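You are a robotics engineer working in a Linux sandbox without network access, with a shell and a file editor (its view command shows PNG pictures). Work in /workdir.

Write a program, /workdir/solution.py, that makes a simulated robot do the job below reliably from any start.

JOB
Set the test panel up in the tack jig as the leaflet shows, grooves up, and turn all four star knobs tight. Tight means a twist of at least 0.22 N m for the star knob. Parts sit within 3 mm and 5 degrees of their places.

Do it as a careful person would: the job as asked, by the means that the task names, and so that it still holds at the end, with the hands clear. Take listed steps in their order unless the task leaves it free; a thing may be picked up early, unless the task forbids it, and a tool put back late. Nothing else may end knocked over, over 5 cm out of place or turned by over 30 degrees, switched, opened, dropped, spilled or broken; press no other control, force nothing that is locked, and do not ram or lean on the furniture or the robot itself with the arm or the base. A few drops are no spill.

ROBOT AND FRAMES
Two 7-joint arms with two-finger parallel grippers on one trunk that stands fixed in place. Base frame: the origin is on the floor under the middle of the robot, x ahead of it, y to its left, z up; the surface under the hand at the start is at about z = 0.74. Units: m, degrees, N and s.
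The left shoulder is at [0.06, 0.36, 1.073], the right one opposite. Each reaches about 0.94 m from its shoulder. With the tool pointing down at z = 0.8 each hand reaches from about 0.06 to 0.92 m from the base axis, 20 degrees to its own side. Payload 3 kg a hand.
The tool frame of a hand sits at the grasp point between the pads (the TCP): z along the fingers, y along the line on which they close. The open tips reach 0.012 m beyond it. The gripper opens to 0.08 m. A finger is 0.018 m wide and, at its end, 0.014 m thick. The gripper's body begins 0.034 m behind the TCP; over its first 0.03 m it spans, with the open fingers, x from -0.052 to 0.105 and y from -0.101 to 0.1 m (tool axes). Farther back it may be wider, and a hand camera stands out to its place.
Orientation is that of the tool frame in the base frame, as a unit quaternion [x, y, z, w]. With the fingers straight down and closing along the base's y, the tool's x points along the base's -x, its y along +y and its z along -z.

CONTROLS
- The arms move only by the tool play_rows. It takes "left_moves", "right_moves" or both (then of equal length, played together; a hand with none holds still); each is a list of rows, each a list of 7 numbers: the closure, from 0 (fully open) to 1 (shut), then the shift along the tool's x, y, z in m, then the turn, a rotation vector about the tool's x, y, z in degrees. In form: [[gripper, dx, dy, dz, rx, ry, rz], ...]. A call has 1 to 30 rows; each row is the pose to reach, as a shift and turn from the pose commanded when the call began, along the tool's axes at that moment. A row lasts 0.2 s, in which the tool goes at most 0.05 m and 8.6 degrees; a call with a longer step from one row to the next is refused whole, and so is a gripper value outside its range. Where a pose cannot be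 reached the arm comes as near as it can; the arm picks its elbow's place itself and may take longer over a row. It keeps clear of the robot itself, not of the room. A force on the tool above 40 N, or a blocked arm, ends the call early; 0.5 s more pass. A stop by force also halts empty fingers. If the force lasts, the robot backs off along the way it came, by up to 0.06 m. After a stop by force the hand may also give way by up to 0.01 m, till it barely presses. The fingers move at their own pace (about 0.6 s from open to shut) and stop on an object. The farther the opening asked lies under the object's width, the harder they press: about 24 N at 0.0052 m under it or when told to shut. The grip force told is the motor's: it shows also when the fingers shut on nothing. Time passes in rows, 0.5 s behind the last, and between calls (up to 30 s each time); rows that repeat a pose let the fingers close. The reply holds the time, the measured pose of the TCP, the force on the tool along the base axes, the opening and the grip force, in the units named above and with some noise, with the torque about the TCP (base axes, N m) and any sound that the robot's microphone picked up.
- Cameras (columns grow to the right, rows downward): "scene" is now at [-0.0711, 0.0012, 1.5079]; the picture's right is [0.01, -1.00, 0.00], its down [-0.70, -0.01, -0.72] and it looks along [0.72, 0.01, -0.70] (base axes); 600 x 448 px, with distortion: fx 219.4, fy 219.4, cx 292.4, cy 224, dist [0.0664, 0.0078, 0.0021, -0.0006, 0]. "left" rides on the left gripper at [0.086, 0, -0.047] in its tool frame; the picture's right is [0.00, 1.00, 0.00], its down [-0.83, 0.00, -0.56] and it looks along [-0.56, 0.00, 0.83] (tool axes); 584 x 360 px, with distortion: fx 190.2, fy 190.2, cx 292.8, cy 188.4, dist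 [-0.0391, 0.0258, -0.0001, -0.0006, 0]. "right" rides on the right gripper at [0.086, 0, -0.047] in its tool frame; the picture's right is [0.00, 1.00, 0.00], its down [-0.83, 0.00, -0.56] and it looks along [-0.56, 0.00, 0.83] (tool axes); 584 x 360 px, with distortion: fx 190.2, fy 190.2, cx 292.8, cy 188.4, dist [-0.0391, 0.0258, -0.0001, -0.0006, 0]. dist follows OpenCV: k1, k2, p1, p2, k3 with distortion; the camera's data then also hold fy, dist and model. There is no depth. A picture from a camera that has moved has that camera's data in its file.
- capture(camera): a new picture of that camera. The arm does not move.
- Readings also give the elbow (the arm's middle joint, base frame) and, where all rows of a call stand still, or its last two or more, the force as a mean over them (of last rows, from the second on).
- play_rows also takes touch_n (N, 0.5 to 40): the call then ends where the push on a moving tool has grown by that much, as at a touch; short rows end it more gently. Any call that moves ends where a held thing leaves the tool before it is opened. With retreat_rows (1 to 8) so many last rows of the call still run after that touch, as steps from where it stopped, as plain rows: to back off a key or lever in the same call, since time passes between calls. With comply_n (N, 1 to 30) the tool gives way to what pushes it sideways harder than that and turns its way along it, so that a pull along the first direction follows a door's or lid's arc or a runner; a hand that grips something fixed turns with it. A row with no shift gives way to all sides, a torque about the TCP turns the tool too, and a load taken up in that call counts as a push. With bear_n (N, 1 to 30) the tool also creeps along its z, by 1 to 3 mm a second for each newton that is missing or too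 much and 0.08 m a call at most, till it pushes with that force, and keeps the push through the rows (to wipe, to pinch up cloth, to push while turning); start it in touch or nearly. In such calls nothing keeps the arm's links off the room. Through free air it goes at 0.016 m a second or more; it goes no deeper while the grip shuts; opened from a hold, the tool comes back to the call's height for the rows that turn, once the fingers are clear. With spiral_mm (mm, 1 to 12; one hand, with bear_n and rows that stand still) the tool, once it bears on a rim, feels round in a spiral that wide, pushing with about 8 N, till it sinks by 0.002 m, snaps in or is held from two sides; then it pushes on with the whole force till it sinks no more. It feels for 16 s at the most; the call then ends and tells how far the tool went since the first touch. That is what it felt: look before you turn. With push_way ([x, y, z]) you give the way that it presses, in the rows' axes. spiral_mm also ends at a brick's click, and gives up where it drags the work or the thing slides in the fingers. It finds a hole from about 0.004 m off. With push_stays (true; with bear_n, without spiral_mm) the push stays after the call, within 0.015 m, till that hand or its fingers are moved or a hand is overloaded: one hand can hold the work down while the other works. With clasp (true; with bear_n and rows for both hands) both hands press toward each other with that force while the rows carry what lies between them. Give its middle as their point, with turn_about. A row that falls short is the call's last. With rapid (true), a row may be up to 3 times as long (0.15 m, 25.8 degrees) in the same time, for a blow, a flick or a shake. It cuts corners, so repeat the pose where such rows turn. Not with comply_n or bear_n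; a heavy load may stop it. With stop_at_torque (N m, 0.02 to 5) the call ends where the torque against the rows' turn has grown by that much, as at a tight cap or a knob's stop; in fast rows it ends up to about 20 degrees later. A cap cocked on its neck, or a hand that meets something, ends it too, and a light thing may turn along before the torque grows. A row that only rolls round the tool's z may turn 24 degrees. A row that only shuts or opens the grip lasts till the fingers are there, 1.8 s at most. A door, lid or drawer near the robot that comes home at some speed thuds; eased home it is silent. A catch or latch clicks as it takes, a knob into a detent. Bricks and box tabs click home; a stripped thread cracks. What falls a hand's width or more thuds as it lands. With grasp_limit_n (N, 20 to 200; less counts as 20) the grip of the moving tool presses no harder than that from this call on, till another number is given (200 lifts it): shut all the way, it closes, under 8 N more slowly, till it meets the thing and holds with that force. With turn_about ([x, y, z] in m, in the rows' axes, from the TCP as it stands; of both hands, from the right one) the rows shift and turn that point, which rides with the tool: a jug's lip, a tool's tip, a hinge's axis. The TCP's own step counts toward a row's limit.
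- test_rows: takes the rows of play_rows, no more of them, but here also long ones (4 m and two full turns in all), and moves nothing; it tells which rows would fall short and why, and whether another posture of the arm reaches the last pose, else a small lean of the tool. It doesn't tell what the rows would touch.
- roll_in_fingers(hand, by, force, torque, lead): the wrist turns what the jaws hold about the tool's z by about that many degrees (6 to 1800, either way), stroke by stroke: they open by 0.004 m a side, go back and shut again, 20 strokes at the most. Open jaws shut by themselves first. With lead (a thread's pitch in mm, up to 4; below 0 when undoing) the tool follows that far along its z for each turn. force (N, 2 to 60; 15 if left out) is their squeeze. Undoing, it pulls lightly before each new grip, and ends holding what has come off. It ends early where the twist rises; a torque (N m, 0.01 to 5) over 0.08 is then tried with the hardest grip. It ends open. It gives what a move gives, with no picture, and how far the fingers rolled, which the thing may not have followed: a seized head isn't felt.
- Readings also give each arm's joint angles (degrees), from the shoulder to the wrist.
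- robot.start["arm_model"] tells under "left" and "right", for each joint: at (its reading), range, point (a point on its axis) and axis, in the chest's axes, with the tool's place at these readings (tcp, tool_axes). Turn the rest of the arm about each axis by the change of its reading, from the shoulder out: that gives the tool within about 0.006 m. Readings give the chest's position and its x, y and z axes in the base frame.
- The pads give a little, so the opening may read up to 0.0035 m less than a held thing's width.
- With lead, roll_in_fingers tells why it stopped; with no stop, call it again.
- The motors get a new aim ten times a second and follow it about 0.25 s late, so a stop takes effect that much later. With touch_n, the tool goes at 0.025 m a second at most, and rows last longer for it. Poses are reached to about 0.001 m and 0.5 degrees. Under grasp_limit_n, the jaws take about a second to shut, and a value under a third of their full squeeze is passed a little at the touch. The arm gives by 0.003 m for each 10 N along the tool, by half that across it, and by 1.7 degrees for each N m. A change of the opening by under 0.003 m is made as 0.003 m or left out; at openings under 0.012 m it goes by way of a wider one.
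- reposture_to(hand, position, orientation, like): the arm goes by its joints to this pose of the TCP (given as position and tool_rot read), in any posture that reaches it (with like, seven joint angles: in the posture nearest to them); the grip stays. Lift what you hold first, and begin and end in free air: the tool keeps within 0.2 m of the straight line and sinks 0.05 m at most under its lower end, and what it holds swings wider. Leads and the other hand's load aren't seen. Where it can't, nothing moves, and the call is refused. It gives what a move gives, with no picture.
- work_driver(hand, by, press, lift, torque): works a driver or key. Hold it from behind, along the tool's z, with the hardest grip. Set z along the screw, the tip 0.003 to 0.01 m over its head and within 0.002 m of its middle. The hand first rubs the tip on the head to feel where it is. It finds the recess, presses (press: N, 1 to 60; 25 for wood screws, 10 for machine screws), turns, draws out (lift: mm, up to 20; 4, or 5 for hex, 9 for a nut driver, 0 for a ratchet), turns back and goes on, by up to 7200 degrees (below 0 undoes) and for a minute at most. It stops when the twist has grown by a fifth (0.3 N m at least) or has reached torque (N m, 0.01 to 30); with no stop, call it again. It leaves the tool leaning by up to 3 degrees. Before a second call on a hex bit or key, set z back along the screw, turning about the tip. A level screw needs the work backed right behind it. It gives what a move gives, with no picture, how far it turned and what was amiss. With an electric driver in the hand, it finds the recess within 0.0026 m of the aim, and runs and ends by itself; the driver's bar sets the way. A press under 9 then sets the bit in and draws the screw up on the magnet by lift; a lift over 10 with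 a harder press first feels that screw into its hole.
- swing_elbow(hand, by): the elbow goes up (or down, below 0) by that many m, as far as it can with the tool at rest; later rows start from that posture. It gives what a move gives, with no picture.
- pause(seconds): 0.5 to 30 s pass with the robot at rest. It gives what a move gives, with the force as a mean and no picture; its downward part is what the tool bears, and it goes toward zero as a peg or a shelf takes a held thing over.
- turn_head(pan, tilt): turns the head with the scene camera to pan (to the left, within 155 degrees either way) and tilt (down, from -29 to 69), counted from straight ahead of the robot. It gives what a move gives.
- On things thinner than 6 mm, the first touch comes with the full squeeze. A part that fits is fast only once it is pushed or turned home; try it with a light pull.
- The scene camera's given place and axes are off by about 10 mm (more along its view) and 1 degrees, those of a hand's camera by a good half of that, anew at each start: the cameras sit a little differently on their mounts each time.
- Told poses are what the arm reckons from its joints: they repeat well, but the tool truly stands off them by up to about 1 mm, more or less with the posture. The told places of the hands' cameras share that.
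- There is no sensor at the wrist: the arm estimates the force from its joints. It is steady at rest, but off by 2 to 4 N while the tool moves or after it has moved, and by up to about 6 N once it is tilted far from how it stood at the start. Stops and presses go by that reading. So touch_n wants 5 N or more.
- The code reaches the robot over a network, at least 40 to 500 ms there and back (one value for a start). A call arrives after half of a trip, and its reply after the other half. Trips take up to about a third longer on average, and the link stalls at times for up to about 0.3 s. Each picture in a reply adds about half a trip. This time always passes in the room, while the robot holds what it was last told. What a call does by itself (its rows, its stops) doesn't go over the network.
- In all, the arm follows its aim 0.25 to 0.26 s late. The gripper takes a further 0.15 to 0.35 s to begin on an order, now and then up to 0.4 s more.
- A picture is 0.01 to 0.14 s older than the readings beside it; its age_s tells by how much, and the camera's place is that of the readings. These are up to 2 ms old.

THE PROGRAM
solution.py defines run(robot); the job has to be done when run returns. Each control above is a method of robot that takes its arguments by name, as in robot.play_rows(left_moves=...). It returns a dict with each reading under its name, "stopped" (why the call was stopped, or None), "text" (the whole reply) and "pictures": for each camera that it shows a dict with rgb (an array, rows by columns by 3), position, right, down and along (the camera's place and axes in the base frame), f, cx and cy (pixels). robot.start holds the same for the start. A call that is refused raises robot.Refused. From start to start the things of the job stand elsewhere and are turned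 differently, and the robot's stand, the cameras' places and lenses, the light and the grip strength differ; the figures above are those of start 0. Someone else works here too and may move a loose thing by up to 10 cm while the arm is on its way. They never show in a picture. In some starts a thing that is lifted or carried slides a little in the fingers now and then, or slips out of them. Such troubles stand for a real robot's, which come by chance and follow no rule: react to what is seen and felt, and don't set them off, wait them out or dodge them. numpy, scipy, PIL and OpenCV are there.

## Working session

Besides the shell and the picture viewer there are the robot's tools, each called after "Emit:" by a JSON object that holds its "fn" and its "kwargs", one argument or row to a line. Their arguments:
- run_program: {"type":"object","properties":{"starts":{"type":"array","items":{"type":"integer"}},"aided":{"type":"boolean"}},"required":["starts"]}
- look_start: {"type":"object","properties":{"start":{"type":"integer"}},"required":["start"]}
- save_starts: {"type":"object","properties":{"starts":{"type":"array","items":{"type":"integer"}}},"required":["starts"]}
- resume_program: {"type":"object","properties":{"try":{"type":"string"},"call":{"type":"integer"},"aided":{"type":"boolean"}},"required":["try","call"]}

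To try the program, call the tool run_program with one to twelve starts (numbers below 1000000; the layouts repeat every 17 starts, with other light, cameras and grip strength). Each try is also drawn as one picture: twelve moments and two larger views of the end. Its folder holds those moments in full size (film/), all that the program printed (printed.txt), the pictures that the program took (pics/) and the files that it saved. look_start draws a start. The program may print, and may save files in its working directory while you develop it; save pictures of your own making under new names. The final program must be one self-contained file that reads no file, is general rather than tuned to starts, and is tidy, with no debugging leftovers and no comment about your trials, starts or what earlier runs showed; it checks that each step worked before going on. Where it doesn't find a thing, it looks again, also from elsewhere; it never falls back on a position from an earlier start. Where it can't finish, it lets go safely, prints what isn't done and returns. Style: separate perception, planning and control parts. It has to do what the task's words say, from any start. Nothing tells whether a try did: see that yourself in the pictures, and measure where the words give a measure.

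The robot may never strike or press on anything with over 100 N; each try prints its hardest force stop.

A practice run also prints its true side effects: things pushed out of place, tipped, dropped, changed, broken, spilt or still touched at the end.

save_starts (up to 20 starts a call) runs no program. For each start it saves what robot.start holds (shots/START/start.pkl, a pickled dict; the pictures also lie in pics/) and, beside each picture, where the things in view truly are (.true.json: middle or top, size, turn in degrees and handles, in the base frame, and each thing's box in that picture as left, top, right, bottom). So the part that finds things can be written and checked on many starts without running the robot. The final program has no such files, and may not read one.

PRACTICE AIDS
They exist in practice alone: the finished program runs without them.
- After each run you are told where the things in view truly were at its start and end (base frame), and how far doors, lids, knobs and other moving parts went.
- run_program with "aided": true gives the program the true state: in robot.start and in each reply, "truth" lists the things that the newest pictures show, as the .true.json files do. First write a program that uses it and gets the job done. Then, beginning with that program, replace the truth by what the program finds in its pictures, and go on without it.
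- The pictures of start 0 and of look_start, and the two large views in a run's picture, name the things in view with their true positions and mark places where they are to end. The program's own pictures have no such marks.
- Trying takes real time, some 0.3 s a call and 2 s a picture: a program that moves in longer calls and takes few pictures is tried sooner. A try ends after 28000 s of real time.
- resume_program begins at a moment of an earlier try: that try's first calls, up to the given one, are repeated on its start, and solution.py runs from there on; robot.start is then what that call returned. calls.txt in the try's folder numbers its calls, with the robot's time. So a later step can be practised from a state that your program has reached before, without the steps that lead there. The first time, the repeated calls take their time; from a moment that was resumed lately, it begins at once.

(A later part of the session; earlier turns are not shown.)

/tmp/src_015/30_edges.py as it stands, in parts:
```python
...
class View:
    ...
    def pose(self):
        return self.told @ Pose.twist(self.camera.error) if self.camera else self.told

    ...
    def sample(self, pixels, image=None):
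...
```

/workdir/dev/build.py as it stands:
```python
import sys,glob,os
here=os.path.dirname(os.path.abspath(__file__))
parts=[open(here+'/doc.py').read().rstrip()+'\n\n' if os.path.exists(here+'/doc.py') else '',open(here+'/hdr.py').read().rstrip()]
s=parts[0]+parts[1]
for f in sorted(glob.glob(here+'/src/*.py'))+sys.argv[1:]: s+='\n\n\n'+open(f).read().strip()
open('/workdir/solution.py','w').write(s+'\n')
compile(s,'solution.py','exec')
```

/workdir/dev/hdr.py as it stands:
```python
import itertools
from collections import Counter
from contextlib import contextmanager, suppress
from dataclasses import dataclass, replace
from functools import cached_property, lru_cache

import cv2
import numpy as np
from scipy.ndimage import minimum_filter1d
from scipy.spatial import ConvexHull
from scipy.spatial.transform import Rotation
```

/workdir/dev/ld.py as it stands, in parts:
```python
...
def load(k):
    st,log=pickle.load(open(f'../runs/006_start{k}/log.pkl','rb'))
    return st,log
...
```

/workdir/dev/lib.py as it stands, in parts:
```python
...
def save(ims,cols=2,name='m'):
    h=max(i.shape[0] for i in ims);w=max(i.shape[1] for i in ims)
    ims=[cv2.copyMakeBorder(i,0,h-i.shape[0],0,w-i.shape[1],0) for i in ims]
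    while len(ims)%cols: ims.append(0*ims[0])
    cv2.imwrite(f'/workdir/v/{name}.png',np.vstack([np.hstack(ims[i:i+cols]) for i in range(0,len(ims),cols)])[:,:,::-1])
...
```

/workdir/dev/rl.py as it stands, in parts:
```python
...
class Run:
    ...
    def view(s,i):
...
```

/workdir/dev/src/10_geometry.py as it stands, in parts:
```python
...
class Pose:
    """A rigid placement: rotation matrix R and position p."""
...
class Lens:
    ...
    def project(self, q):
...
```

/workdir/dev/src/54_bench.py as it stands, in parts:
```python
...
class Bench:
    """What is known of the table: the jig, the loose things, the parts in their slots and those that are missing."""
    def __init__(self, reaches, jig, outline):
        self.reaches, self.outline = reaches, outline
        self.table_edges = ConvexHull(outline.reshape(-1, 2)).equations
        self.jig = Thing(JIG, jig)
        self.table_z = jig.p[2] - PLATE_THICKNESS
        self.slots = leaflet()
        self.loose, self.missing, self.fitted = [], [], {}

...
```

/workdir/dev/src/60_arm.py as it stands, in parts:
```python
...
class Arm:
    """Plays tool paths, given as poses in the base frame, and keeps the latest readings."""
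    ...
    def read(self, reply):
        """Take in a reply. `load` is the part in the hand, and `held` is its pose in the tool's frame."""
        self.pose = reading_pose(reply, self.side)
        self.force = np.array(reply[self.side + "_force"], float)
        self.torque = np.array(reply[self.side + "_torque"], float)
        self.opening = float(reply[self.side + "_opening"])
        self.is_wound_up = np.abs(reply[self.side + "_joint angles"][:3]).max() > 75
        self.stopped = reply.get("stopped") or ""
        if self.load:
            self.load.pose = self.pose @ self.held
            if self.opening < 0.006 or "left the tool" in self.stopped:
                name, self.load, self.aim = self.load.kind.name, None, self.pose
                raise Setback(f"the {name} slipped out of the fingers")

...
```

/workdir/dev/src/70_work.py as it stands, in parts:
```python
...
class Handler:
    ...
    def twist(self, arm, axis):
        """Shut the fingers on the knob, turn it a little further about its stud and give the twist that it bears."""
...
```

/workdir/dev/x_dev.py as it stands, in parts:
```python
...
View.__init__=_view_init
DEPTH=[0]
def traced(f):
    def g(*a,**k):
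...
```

```bash
cd /workdir/dev; cat src/10_geometry.py src/50_reach.py; sed -n 1,95p src/30_edges.py
```

```text
# ======================================================================
# Geometry: poses, cameras and solid models
# ======================================================================

UP = np.array([0.0, 0.0, 1.0])


def unit(v):
    v = np.asarray(v, float)
    return v / np.maximum(np.linalg.norm(v, axis=-1, keepdims=True), 1e-12)


def spread_on_sphere(count):
    z, angle = np.linspace(-1, 1, 2 * count + 1)[1::2], np.arange(count) * np.pi * (3 - 5 ** 0.5)
    return np.column_stack([np.sqrt(1 - z * z) * np.cos(angle), np.sqrt(1 - z * z) * np.sin(angle), z])


BEARINGS = spread_on_sphere(300)


def turn(axis, degrees):
    return Rotation.from_rotvec(unit(axis) * np.radians(degrees)).as_matrix()


def wrap(degrees, period=360.0):
    return (degrees + period / 2) % period - period / 2


class Pose:
    """A rigid placement: rotation matrix R and position p."""

    def __init__(self, p=(0, 0, 0), R=None):
        self.p = np.array(p, float)
        self.R = np.eye(3) if R is None else np.array(R, float)

    @staticmethod
    def flat(x, y, z, yaw=0.0):
        return Pose((x, y, z), turn(UP, yaw))

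    @staticmethod
    def twist(v):
        return Pose(v[:3], Rotation.from_rotvec(v[3:]).as_matrix())

    def __matmul__(self, other):
        return Pose(self.p + self.R @ other.p, self.R @ other.R)

    def __call__(self, points):
        return np.asarray(points, float) @ self.R.T + self.p

    def inv(self):
        return Pose(-self.R.T @ self.p, self.R.T)

    def shifted(self, by):
        return Pose(self.p + by, self.R)

    def raised(self, by):
        return Pose(self.p + UP * by, self.R)

    def turned(self, axis, degrees, about=None):
        about = self.p if about is None else np.asarray(about, float)
        R = turn(axis, degrees)
        return Pose(about + R @ (self.p - about), R @ self.R)

    def angle_to(self, other):
        return float(np.degrees(Rotation.from_matrix(self.R.T @ other.R).magnitude()))

    def toward(self, other, share):
        rotvec = Rotation.from_matrix(self.R.T @ other.R).as_rotvec() * share
        return Pose(self.p + (other.p - self.p) * share, self.R @ Rotation.from_rotvec(rotvec).as_matrix())

    @property
    def yaw(self):
        return float(np.degrees(np.arctan2(self.R[1, 0] - self.R[0, 1], self.R[0, 0] + self.R[1, 1])))

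    @property
    def tilt(self):
        return float(np.degrees(np.arccos(np.clip(self.R[2, 2], -1, 1))))


class Lens:
    """Pinhole projection with OpenCV's distortion, in the camera's own axes."""

    def __init__(self, picture):
        self.f = np.array([picture["f"], picture.get("fy", picture["f"])], float)
        self.c = np.array([picture["cx"], picture["cy"]], float)
        self.dist = np.array(picture.get("dist", np.zeros(5)), float)

    def project(self, q):
        depth = np.maximum(q[..., 2], 1e-3)
        x, y = np.clip(q[..., 0] / depth, -3, 3), np.clip(q[..., 1] / depth, -3, 3)
        k1, k2, p1, p2, k3 = self.dist
        r2 = x * x + y * y
        radial = 1 + r2 * (k1 + r2 * (k2 + r2 * k3))
        u = x * radial + 2 * p1 * x * y + p2 * (r2 + 2 * x * x)
        v = y * radial + p1 * (r2 + 2 * y * y) + 2 * p2 * x * y
        return np.stack([u, v], -1) * self.f + self.c

    def rays(self, pixels):
        K = np.array([[self.f[0], 0, self.c[0]], [0, self.f[1], self.c[1]], [0, 0, 1]])
        stop = (cv2.TERM_CRITERIA_COUNT | cv2.TERM_CRITERIA_EPS, 30, 1e-6)
        xy = cv2.undistortPointsIter(np.asarray(pixels, float).reshape(-1, 1, 2), K, self.dist, None, None, stop)
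        return np.column_stack([xy.reshape(-1, 2), np.ones(len(xy))])


class Convex:
    """A convex solid: its corners, face planes (n.x + d <= 0 inside) and edges."""

    def __init__(self, corners, tag=""):
        self.corners = np.array(corners, float)
        self.tag = tag
        hull = ConvexHull(self.corners)
        planes, face_of = [], []
        for plane in hull.equations:
            same = [i for i, known in enumerate(planes) if known[:3] @ plane[:3] > 1 - 1e-8]
            if not same:
                planes.append(plane)
            face_of.append(same[0] if same else len(planes) - 1)
        self.planes = np.array(planes)
        self.edges = []
        for a, (simplex, neighbours) in enumerate(zip(hull.simplices, hull.neighbors)):
            for k, b in enumerate(neighbours):
                if a < b and face_of[a] != face_of[b]:
                    self.edges.append((*np.delete(simplex, k), face_of[a], face_of[b]))
        self.centre = (self.corners.min(0) + self.corners.max(0)) / 2
        self.extent = np.ptp(self.corners, axis=0) / 2
        self.radius = np.linalg.norm(self.corners - self.centre, axis=1).max()

    def distance(self, points):
        """Signed distance to the nearest face plane: below zero inside."""
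        return (points @ self.planes[:, :3].T + self.planes[:, 3]).max(-1)

    def entry(self, eye, ways, grow=0.0):
        """Where the rays eye + t * way enter the solid; inf for those that miss it."""
        start = self.planes[:, :3] @ eye + self.planes[:, 3] - grow
        slope = ways @ self.planes[:, :3].T
        slope[np.abs(slope) < 1e-12] = 1e-12
        t = -start / slope
        first = np.where(slope < 0, t, -np.inf).max(1)
        last = np.where(slope > 0, t, np.inf).min(1)
        return np.where((first < last) & (last > 0), first, np.inf)


def box(x, y, z, tag=""):
    return Convex([(a, b, c) for a in x for b in y for c in z], tag)


def extrusion(profile, half_length, tag=""):
    """A convex x-z profile drawn out along y."""
    return Convex([(x, y, z) for x, z in profile for y in (-half_length, half_length)], tag)


def lathe(rings, at=(0, 0), sides=20, tag=""):
    """A convex body of revolution about a vertical axis, from (radius, z) rings."""
    angles = np.arange(sides) * 2 * np.pi / sides
    return Convex([(at[0] + r * np.cos(a), at[1] + r * np.sin(a), z) for r, z in rings for a in angles], tag)


class Model:
    """A union of convex solids, with points sampled on the edges that a camera can see."""

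    def __init__(self, solids, holes=(), spacing=0.003):
        self.solids, self.spacing = solids, spacing
        self.corners = np.vstack([s.corners for s in solids])
        self.radius = np.linalg.norm(self.corners, axis=1).max()
        rows = []
        for index, solid in enumerate(solids):
            for i, j, fa, fb in solid.edges:
                a, b = solid.corners[i], solid.corners[j]
                na, nb = solid.planes[fa, :3], solid.planes[fb, :3]
                if na[2] < nb[2]:
                    na, nb = nb, na
                count = max(1, int(np.linalg.norm(b - a) / spacing))
                for t in (np.arange(count) + 0.5) / count:
                    rows.append((*(a + (b - a) * t), *unit(b - a), *na, *nb, index))
        rows = np.array(rows)
        rows = rows[~self._at_joint(rows)]
        for x, y, z, radius, facing in holes:
            for a in np.arange(16) * np.pi / 8:
                out = np.array([np.cos(a), np.sin(a), 0])
                rows = np.vstack([rows, (*((x, y, z) + radius * out), *np.cross(UP, out), *(UP * facing), *-out, -1)])
        self.points, self.tangents = rows[:, 0:3], rows[:, 3:6]
        self.upper, self.lower = rows[:, 6:9], rows[:, 9:12]
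        self.tags = np.array([solids[int(i)].tag if i >= 0 else "hole" for i in rows[:, 12]])
        self.sharp = (self.upper * self.lower).sum(1) < np.cos(np.radians(32))

    def _at_joint(self, rows):
        """Edge points where one solid merely meets another."""
        points, na, nb = rows[:, 0:3], rows[:, 6:9], rows[:, 9:12]
        joint = np.zeros(len(rows), bool)
        for index, solid in enumerate(self.solids):
            for out, along in ((na, nb), (nb, na)):
                inward = unit(along - out * (along * out).sum(1, keepdims=True))
                joint |= (solid.distance(points + 1e-4 * (out - inward)) < 0) & (rows[:, 12] != index)
        return joint

    @cached_property
    def skin(self):
        """Points and outward normals spread over the outer faces."""
        rows = []
        for solid in self.solids:
            for plane in solid.planes:
                normal = plane[:3]
                a = unit(np.cross(normal, UP if abs(normal[2]) < 0.9 else (0, 1, 0)))
                axes = np.array([a, np.cross(normal, a)])
                flat = solid.corners[np.abs(solid.corners @ normal + plane[3]) < 1e-7] @ axes.T
                low, size = flat.min(0), np.ptp(flat, axis=0)
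                steps = [low[k] + size[k] * (np.arange(n) + 0.5) / n for k, n in enumerate(np.ceil(size / 0.004))]
                points = np.stack(np.meshgrid(*steps), -1).reshape(-1, 2) @ axes - normal * plane[3]
                points = points[(solid.distance(points) < 1e-7) & (self.distance(points + 1e-4 * normal) > 0)]
                rows.append(np.hstack([points, np.tile(normal, (len(points), 1))]))
        rows = np.vstack(rows)
        return rows[:, :3], rows[:, 3:]

    @cached_property
    def cloud(self):
        return np.vstack([self.skin[0], self.corners, self.points[self.sharp]])

    def distance(self, points):
        return np.min([s.distance(points) for s in self.solids], axis=0)

    def ranges(self, pose, eye, ways, grow=0.0):
        """How far these rays from the eye go till they meet the model; inf for those that miss it."""
        eye, ways = pose.inv()(eye), ways @ pose.R
        reach = np.full(len(ways), np.inf)
        in_line = np.flatnonzero(eye @ eye - (ways @ eye) ** 2 < (self.radius + 2 * abs(grow)) ** 2)
        ways = ways[in_line]
        for solid in self.solids if len(in_line) else ():
            offset = solid.centre - eye
            near = offset @ offset - (ways @ offset) ** 2 < (solid.radius + 2 * abs(grow)) ** 2
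            if near.any():
                reach[in_line[near]] = np.minimum(reach[in_line[near]], solid.entry(eye, ways[near], grow))
        return reach

    def hides(self, pose, eye, points, grow=0.0):
        """Which of the points lie behind this model, seen from the eye."""
        return self.ranges(pose, eye, unit(points - eye), grow) < np.linalg.norm(points - eye, axis=1) - 0.0006

    @cached_property
    def aspects(self):
        """For each of the BEARINGS: an even sample of the edge points seen from there, and the length that each stands for."""
        samples, lengths = [], []
        for bearing in BEARINGS:
            upper, lower = self.upper @ bearing, self.lower @ bearing
            index = np.flatnonzero((upper * lower < 0) | (self.sharp & (np.minimum(upper, lower) > 0.1)))
            index = index[~self.hides(Pose(), bearing * 10, self.points[index])]
            samples.append(np.random.default_rng(0).permutation(np.resize(np.random.default_rng(1).permutation(index), 160)))
            lengths.append(len(index) * self.spacing)
        return np.array(samples), np.array(lengths)

    @cached_property
    def skin_aspects(self):
        """For each of the BEARINGS: which points of the skin are seen from there."""
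        points, normals = self.skin
        return np.array([(normals @ bearing > 0.2) & ~self.hides(Pose(), bearing * 10, points) for bearing in BEARINGS])
# ======================================================================
# Planning: what an arm can reach
# ======================================================================

MAX_OPENING = 0.08
POINTING_DOWN = np.diag([-1.0, 1.0, -1.0])


def reading_pose(reply, side):
    return Pose(reply[side + "_position"], Rotation.from_quat(reply[side + "_tool_rot"]).as_matrix())


def hand_pose(position, yaw=0.0, lean=0.0):
    """The tool pointing down, turned about the vertical, then leant about its closing line toward its camera."""
    return Pose(position, turn(UP, yaw) @ turn((0, 1, 0), -lean) @ POINTING_DOWN)


class Reach:
    """The limits of one arm: how far its wrist gets from its shoulder, and how far its hand turns and bends."""

    UPPER_ARM, FOREARM, FOREARM_SKEW = 0.3266, 0.3928, 12.1
    LEAST_SPARE, LEAST_DIP = 0.006, -0.05
    WRIST_BEHIND_TOOL, WRIST_OFF_AXIS = 0.207, 0.088
    ROLL_RANGE = (-200.0, 114.0)

    def __init__(self, start, side):
        self.shoulder = np.array(start["chest position"]) + start["arm_model"][side]["point"][0]
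        self.sign = 1 if side == "left" else -1
        self.failed = []

    def wrist(self, pose):
        """From the shoulder to the middle of the wrist."""
        axis = pose.R[:, 2]
        offset = pose.p - self.WRIST_BEHIND_TOOL * axis - self.shoulder
        return offset - self.WRIST_OFF_AXIS * unit(offset - axis * (offset @ axis))

    def spare(self, pose):
        """Metres by which the arm is short of its full stretch."""
        return self.UPPER_ARM + self.FOREARM - float(np.linalg.norm(self.wrist(pose)))

    def dip(self, pose):
        """The sine of the angle by which the tool points below the forearm's line; above it the wrist would flip over."""
        wrist = self.wrist(pose)
        length = np.linalg.norm(wrist)
        corner = np.arccos(np.clip((length ** 2 + self.FOREARM ** 2 - self.UPPER_ARM ** 2) / (2 * length * self.FOREARM), -1, 1))
        slope = np.arcsin(wrist[2] / length) - corner - np.radians(self.FOREARM_SKEW)
        return float(pose.R[:, 2] @ (unit(wrist * (1, 1, 0)) * np.sin(slope) - UP * np.cos(slope)))

    def roll(self, pose):
        """About what the last joint reads at this pose, with the elbow up."""
        x, y, _ = (unit(self.wrist(pose)) - 0.5 * UP) @ pose.R
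        centre = np.mean(self.ROLL_RANGE)
        return centre + wrap(-self.sign * np.degrees(np.arctan2(y, -x)) - centre)

    def split(self, pose):
        """The tool's orientation as a swing away from straight down and a yaw within the wrist's range."""
        axis = np.cross(-UP, pose.R[:, 2])
        swing = unit(axis) * np.arctan2(np.linalg.norm(axis), -pose.R[2, 2])
        yaw = Pose(R=Rotation.from_rotvec(-swing).as_matrix() @ pose.R @ POINTING_DOWN).yaw
        x, y, _ = self.wrist(pose)
        about = self.sign * self.roll(pose) + np.degrees(np.arctan2(y, x))
        return swing, about + wrap(yaw - about)

    def allows(self, pose):
        low, high = self.ROLL_RANGE
        return self.spare(pose) > self.LEAST_SPARE and low < self.roll(pose) < high and self.dip(pose) > self.LEAST_DIP

    def effort(self, pose):
        """A cost for standing at this pose: near the stretch, near the wrist's limits, or near where a move has failed."""
        roll, leaning = self.roll(pose) - np.mean(self.ROLL_RANGE), 1 - pose.R[2, 2] ** 2
        offsets = [max(np.linalg.norm(pose.p - other.p) / 0.03, pose.angle_to(other) / 6) for other in self.failed]
        return (ramp(self.spare(pose), 0.035, 0.006) ** 2 + (0.3 + 2 * leaning) * (roll / 150) ** 4
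                + ramp(self.dip(pose), 0.25, self.LEAST_DIP) + ramp(np.array(offsets), 2.5, 0.5).sum())

    def drawn_in(self, pose, spare):
        """The pose, moved level toward the shoulder till the arm has this much to spare."""
        way = unit((self.shoulder - pose.p) * (1, 1, 0))
        for _ in range(4):
            pose = pose.shifted(way * max(spare - self.spare(pose), 0))
        return pose

    def bearing(self, point):
        return float(np.degrees(np.arctan2(*(point - self.shoulder)[1::-1])))

    def blend(self, start, goal, shares):
        """Poses at these shares of the straight way, with the hand turning the way its wrist allows."""
        (swing_a, yaw_a), (swing_b, yaw_b) = self.split(start), self.split(goal)
        return [Pose(start.p + (goal.p - start.p) * t,
                     Rotation.from_rotvec(swing_a + (swing_b - swing_a) * t).as_matrix()
                     @ turn(UP, yaw_a + (yaw_b - yaw_a) * t) @ POINTING_DOWN) for t in shares]

    def turning(self, start, goal):
        (swing_a, yaw_a), (swing_b, yaw_b) = self.split(start), self.split(goal)
        return abs(yaw_b - yaw_a) + np.degrees(np.linalg.norm(swing_b - swing_a))

    def between(self, start, goal, step=0.04):
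        """The rows of the straight way, easing in and out."""
        length = max(np.linalg.norm(goal.p - start.p) / step, self.turning(start, goal) / 7.5)
        count = int(np.ceil(length)) + 2 if length > 1 else 1
        pace = np.minimum(np.minimum(np.arange(1, count + 1), np.arange(count, 0, -1)) / 3, 1)
        return self.blend(start, goal, np.cumsum(pace) / pace.sum())
# ======================================================================
# Perception: pictures and edge fitting
# ======================================================================

class HandCamera:
    """A hand's camera: where it is said to sit on the tool, and where it is found to sit."""

    def __init__(self, told):
        self.told = told
        self.error = np.zeros(6)
        self.table_tone = None

    @property
    def mount(self):
        return self.told @ Pose.twist(self.error)


def ramp(values, low, high):
    return np.clip((values - low) / (high - low), 0, 1)


def camera_pose(picture):
    u, _, vt = np.linalg.svd(np.array([picture["right"], picture["down"], picture["along"]], float).T)
    return Pose(picture["position"], u @ vt)


class View:
    """One picture with its camera; hand pictures also know the tool's pose and opening."""

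    def __init__(self, picture, camera=None, opening=0.08):
        self.lens = Lens(picture)
        self.told = camera_pose(picture)
        self.camera = camera
        self.opening = opening
        self.rgb = np.asarray(picture["rgb"])[..., :3]
        self.smooth = cv2.GaussianBlur(self.rgb.astype(np.float32), (0, 0), 0.6)
        self.tool = self.told @ camera.told.inv() if camera else None
        self.blockers = [(gripper_model(round(opening, 3), False), self.tool)] if camera else []

    @property
    def pose(self):
        return self.told @ Pose.twist(self.camera.error) if self.camera else self.told

    def project(self, points, pose=None):
        pose = pose or self.pose
        return self.lens.project((points - pose.p) @ pose.R)

    def ground(self, pixels, z):
        """The points at height z that these pixels show."""
        pose = self.pose
        ways = self.lens.rays(pixels) @ pose.R.T
        return pose.p + ways * ((z - pose.p[2]) / np.minimum(ways[:, 2:], -1e-3))

    def frames(self, points, margin=3):
        """Which points fall inside the picture."""
        pose = self.pose
        q = (points - pose.p) @ pose.R
        uv = self.lens.project(q)
        h, w = self.rgb.shape[:2]
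        return ((q[..., 2] > 0.02) & (uv[..., 0] > margin) & (uv[..., 0] < w - 1 - margin)
                & (uv[..., 1] > margin) & (uv[..., 1] < h - 1 - margin))

    def shows(self, points, others=(), grow=0.002):
        """Which points are in the picture and behind neither the gripper nor the other (model, pose) pairs."""
        seen = self.frames(points)
        eye = self.pose.p
        for (model, pose), margin in [(b, grow) for b in self.blockers] + [(o, 0.0) for o in others]:
            index = np.flatnonzero(seen)
            seen[index[model.hides(pose, eye, points[index], margin)]] = False
        return seen

    @cached_property
    def tone(self):
        """Per pixel: log(red / green), log(blue / green) and log(green)."""
        logs = np.log(cv2.GaussianBlur(self.rgb.astype(np.float32), (0, 0), 0.9) + 4)
        return np.dstack([logs[..., 0] - logs[..., 1], logs[..., 2] - logs[..., 1], logs[..., 1]])

    @cached_property
    def colours(self):
        """How much each pixel looks like each material, judged against the table top in the same picture."""
        table = self.camera.table_tone
        for _ in range(2):
            like = self.tone[(np.abs(self.tone - table) < (0.06, 0.08, 0.9)).all(-1)]
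            if len(like) > 3000:
                table = np.median(like, axis=0)
        red, blue, light = np.moveaxis(self.tone - table.astype(np.float32), -1, 0)
        neutral = ramp(blue, 0.10, 0.24) * ramp(blue, 0.58, 0.44)
        return {"metal": neutral * ramp(light, -1.4, -0.9),
                "black": np.maximum(neutral * ramp(light, 0.5, 0.0), ramp(light, -0.8, -1.1) * ramp(red, 0.2, 0.1)),
                "dark": neutral * ramp(light, -0.15, -0.40),
                "blue": ramp(blue, 0.40, 0.60),
                "copper": ramp(red, 0.07, 0.20),
                "yellow": ramp(blue, -0.25, -0.55) * ramp(red, 0.25, 0.12),
                "brass": ramp(blue, -0.05, -0.25),
                "table": ramp(np.abs(blue), 0.20, 0.10) * ramp(np.abs(red), 0.14, 0.07) * ramp(light, -1.0, -0.7)}
```

```bash
cd /workdir/dev; grep -n "\.mount\|\.outline" *.py | head
```

```text
t_p6.py:5:print(M(B.jig.pose.p),B.jig.pose.yaw,B.outline.reshape(-1,2).round(3).tolist())
t_r1.py:9:cv2.polylines(im,[np.array([px(p) for p in B.outline.reshape(-1,2)])],True,(0,0,0))
x_dev.py:69:        fitted=[(B.slots.index(s),t) for s,t in B.fitted.items()],busy=list(C.busy),outline=B.outline,easy={s:list(a.easy_posture) for s,a in C.arms.items()},failed={s:a.reach.failed for s,a in C.arms.items()}))
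```

```bash
cd /workdir/dev; python - <<'EOF'
p='src/30_edges.py'; s=open(p).read()
s=s.replace('''
    @property
    def mount(self):
        return self.told @ Pose.twist(self.error)
''','')
open(p,'w').write(s)
p='src/54_bench.py'; s=open(p).read()
s=s.replace("self.reaches, self.outline = reaches, outline","self.reaches = reaches")
open(p,'w').write(s)
p='src/60_arm.py'; s=open(p).read()
s=s.replace('''        self.force = np.array(reply[self.side + "_force"], float)\n''','')
open(p,'w').write(s)
p='x_dev.py'; s=open(p).read()
s=s.replace("DEPTH=[0]\n",'''_binit=Bench.__init__
def _bench_init(self,r,j,o): _binit(self,r,j,o); self.outline=o
Bench.__init__=_bench_init
_read=Arm.read
def _arm_read(self,reply): self.force=np.array(reply[self.side+'_force'],float); _read(self,reply)
Arm.read=_arm_read
DEPTH=[0]
''',1)
open(p,'w').write(s)
EOF
cat > doc.py <<'EOF'
"""Sets the test panel up in the tack jig and turns its four star knobs tight.

The leaflet's steps are: two backing bars, four run-off tabs, the middle plank, two sill planks, four stop pins,
two clamp bars and four star knobs.

Perception finds the jig and the parts by fitting solid models to the pictures of the hands' cameras.
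Planning keeps a record of what is where and works out one move at a time from it: a part into its slot, a part
drawn within reach or passed on to the other arm, or a fallen part set upright.
Control carries each move out and checks it by sight and touch; after a failed check the part is looked for again.
"""
EOF
grep -n "arm.force\|self.force" src/*.py | grep -v "note(" ; python final.py; ls /workdir/shots | tr '\n' ' '; python - <<'EOF'
import json,glob
f=sorted(glob.glob('/workdir/shots/1/pics/*.true.json'))[0]
d=json.load(open(f)); print(type(d)); 
for t in (d if isinstance(d,list) else d.get('things',d)):
    if 'leaf' in str(t): print(t)
EOF
```

```text
undefined []
unused in jig_edges {'facing_upper'}
unused in plate_edges {'facing_upper', 'facing_lower'}
unused in top_edges {'facing_upper', 'facing_lower'}
unused attrs set()
2762 lines; longest 150 over 130: 29
0 1 10 11 12 13 14 15 16 2 3 4 5 6 7 8 9 <class 'dict'>
```

```bash
cd /workdir/dev; cat > t_leaf.py <<'EOF'
from rl import *
ims=[]
for name in [f'037_start{n}' for n in range(62,72)]+[f'030_start{n}' for n in (47,48,49,50,51,52)]+['032_start53','035_start59']:
    r=Run(name); best=None
    P=np.array([[1.0,.05,.85]])
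    for i in range(min(len(r.raw),22)):
        v=r.view(i)
        if v.camera is None: continue
        q=(P-v.pose.p)@v.pose.R; u=v.project(P)[0]
        if q[0,2]>0 and 60<u[0]<520 and 40<u[1]<320 and (best is None or q[0,2]<best[0]): best=(q[0,2],i)
    v=r.view(best[1])
    ys,zs=np.meshgrid(np.linspace(.25,-.15,260),np.linspace(.99,.74,160))
    pts=np.stack([np.full_like(ys,1.0),ys,zs],-1)
    ims.append(v.sample(v.project(pts),v.rgb.astype(np.float32)).astype(np.uint8)); del r
save(ims,6)
EOF
python t_leaf.py
```

```text
(no output)
```

View /workdir/v/m.png

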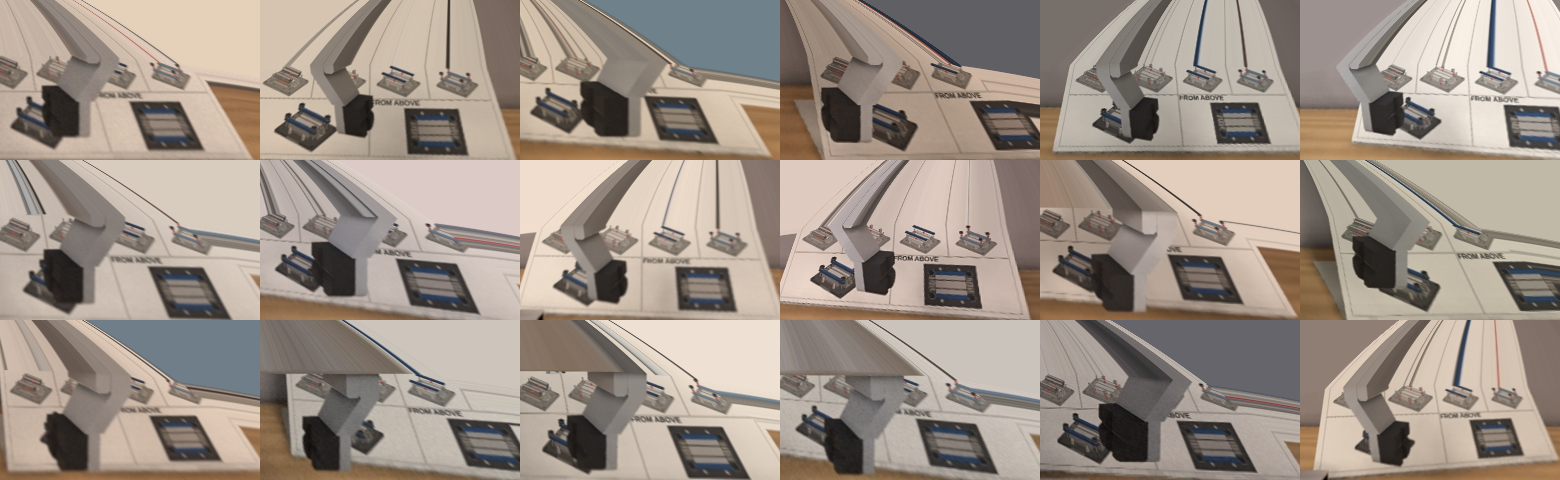

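```bash
cd /workdir/dev; python build.py x_dev.py; cp -r src old/src_038
```

```text
(no output)
```

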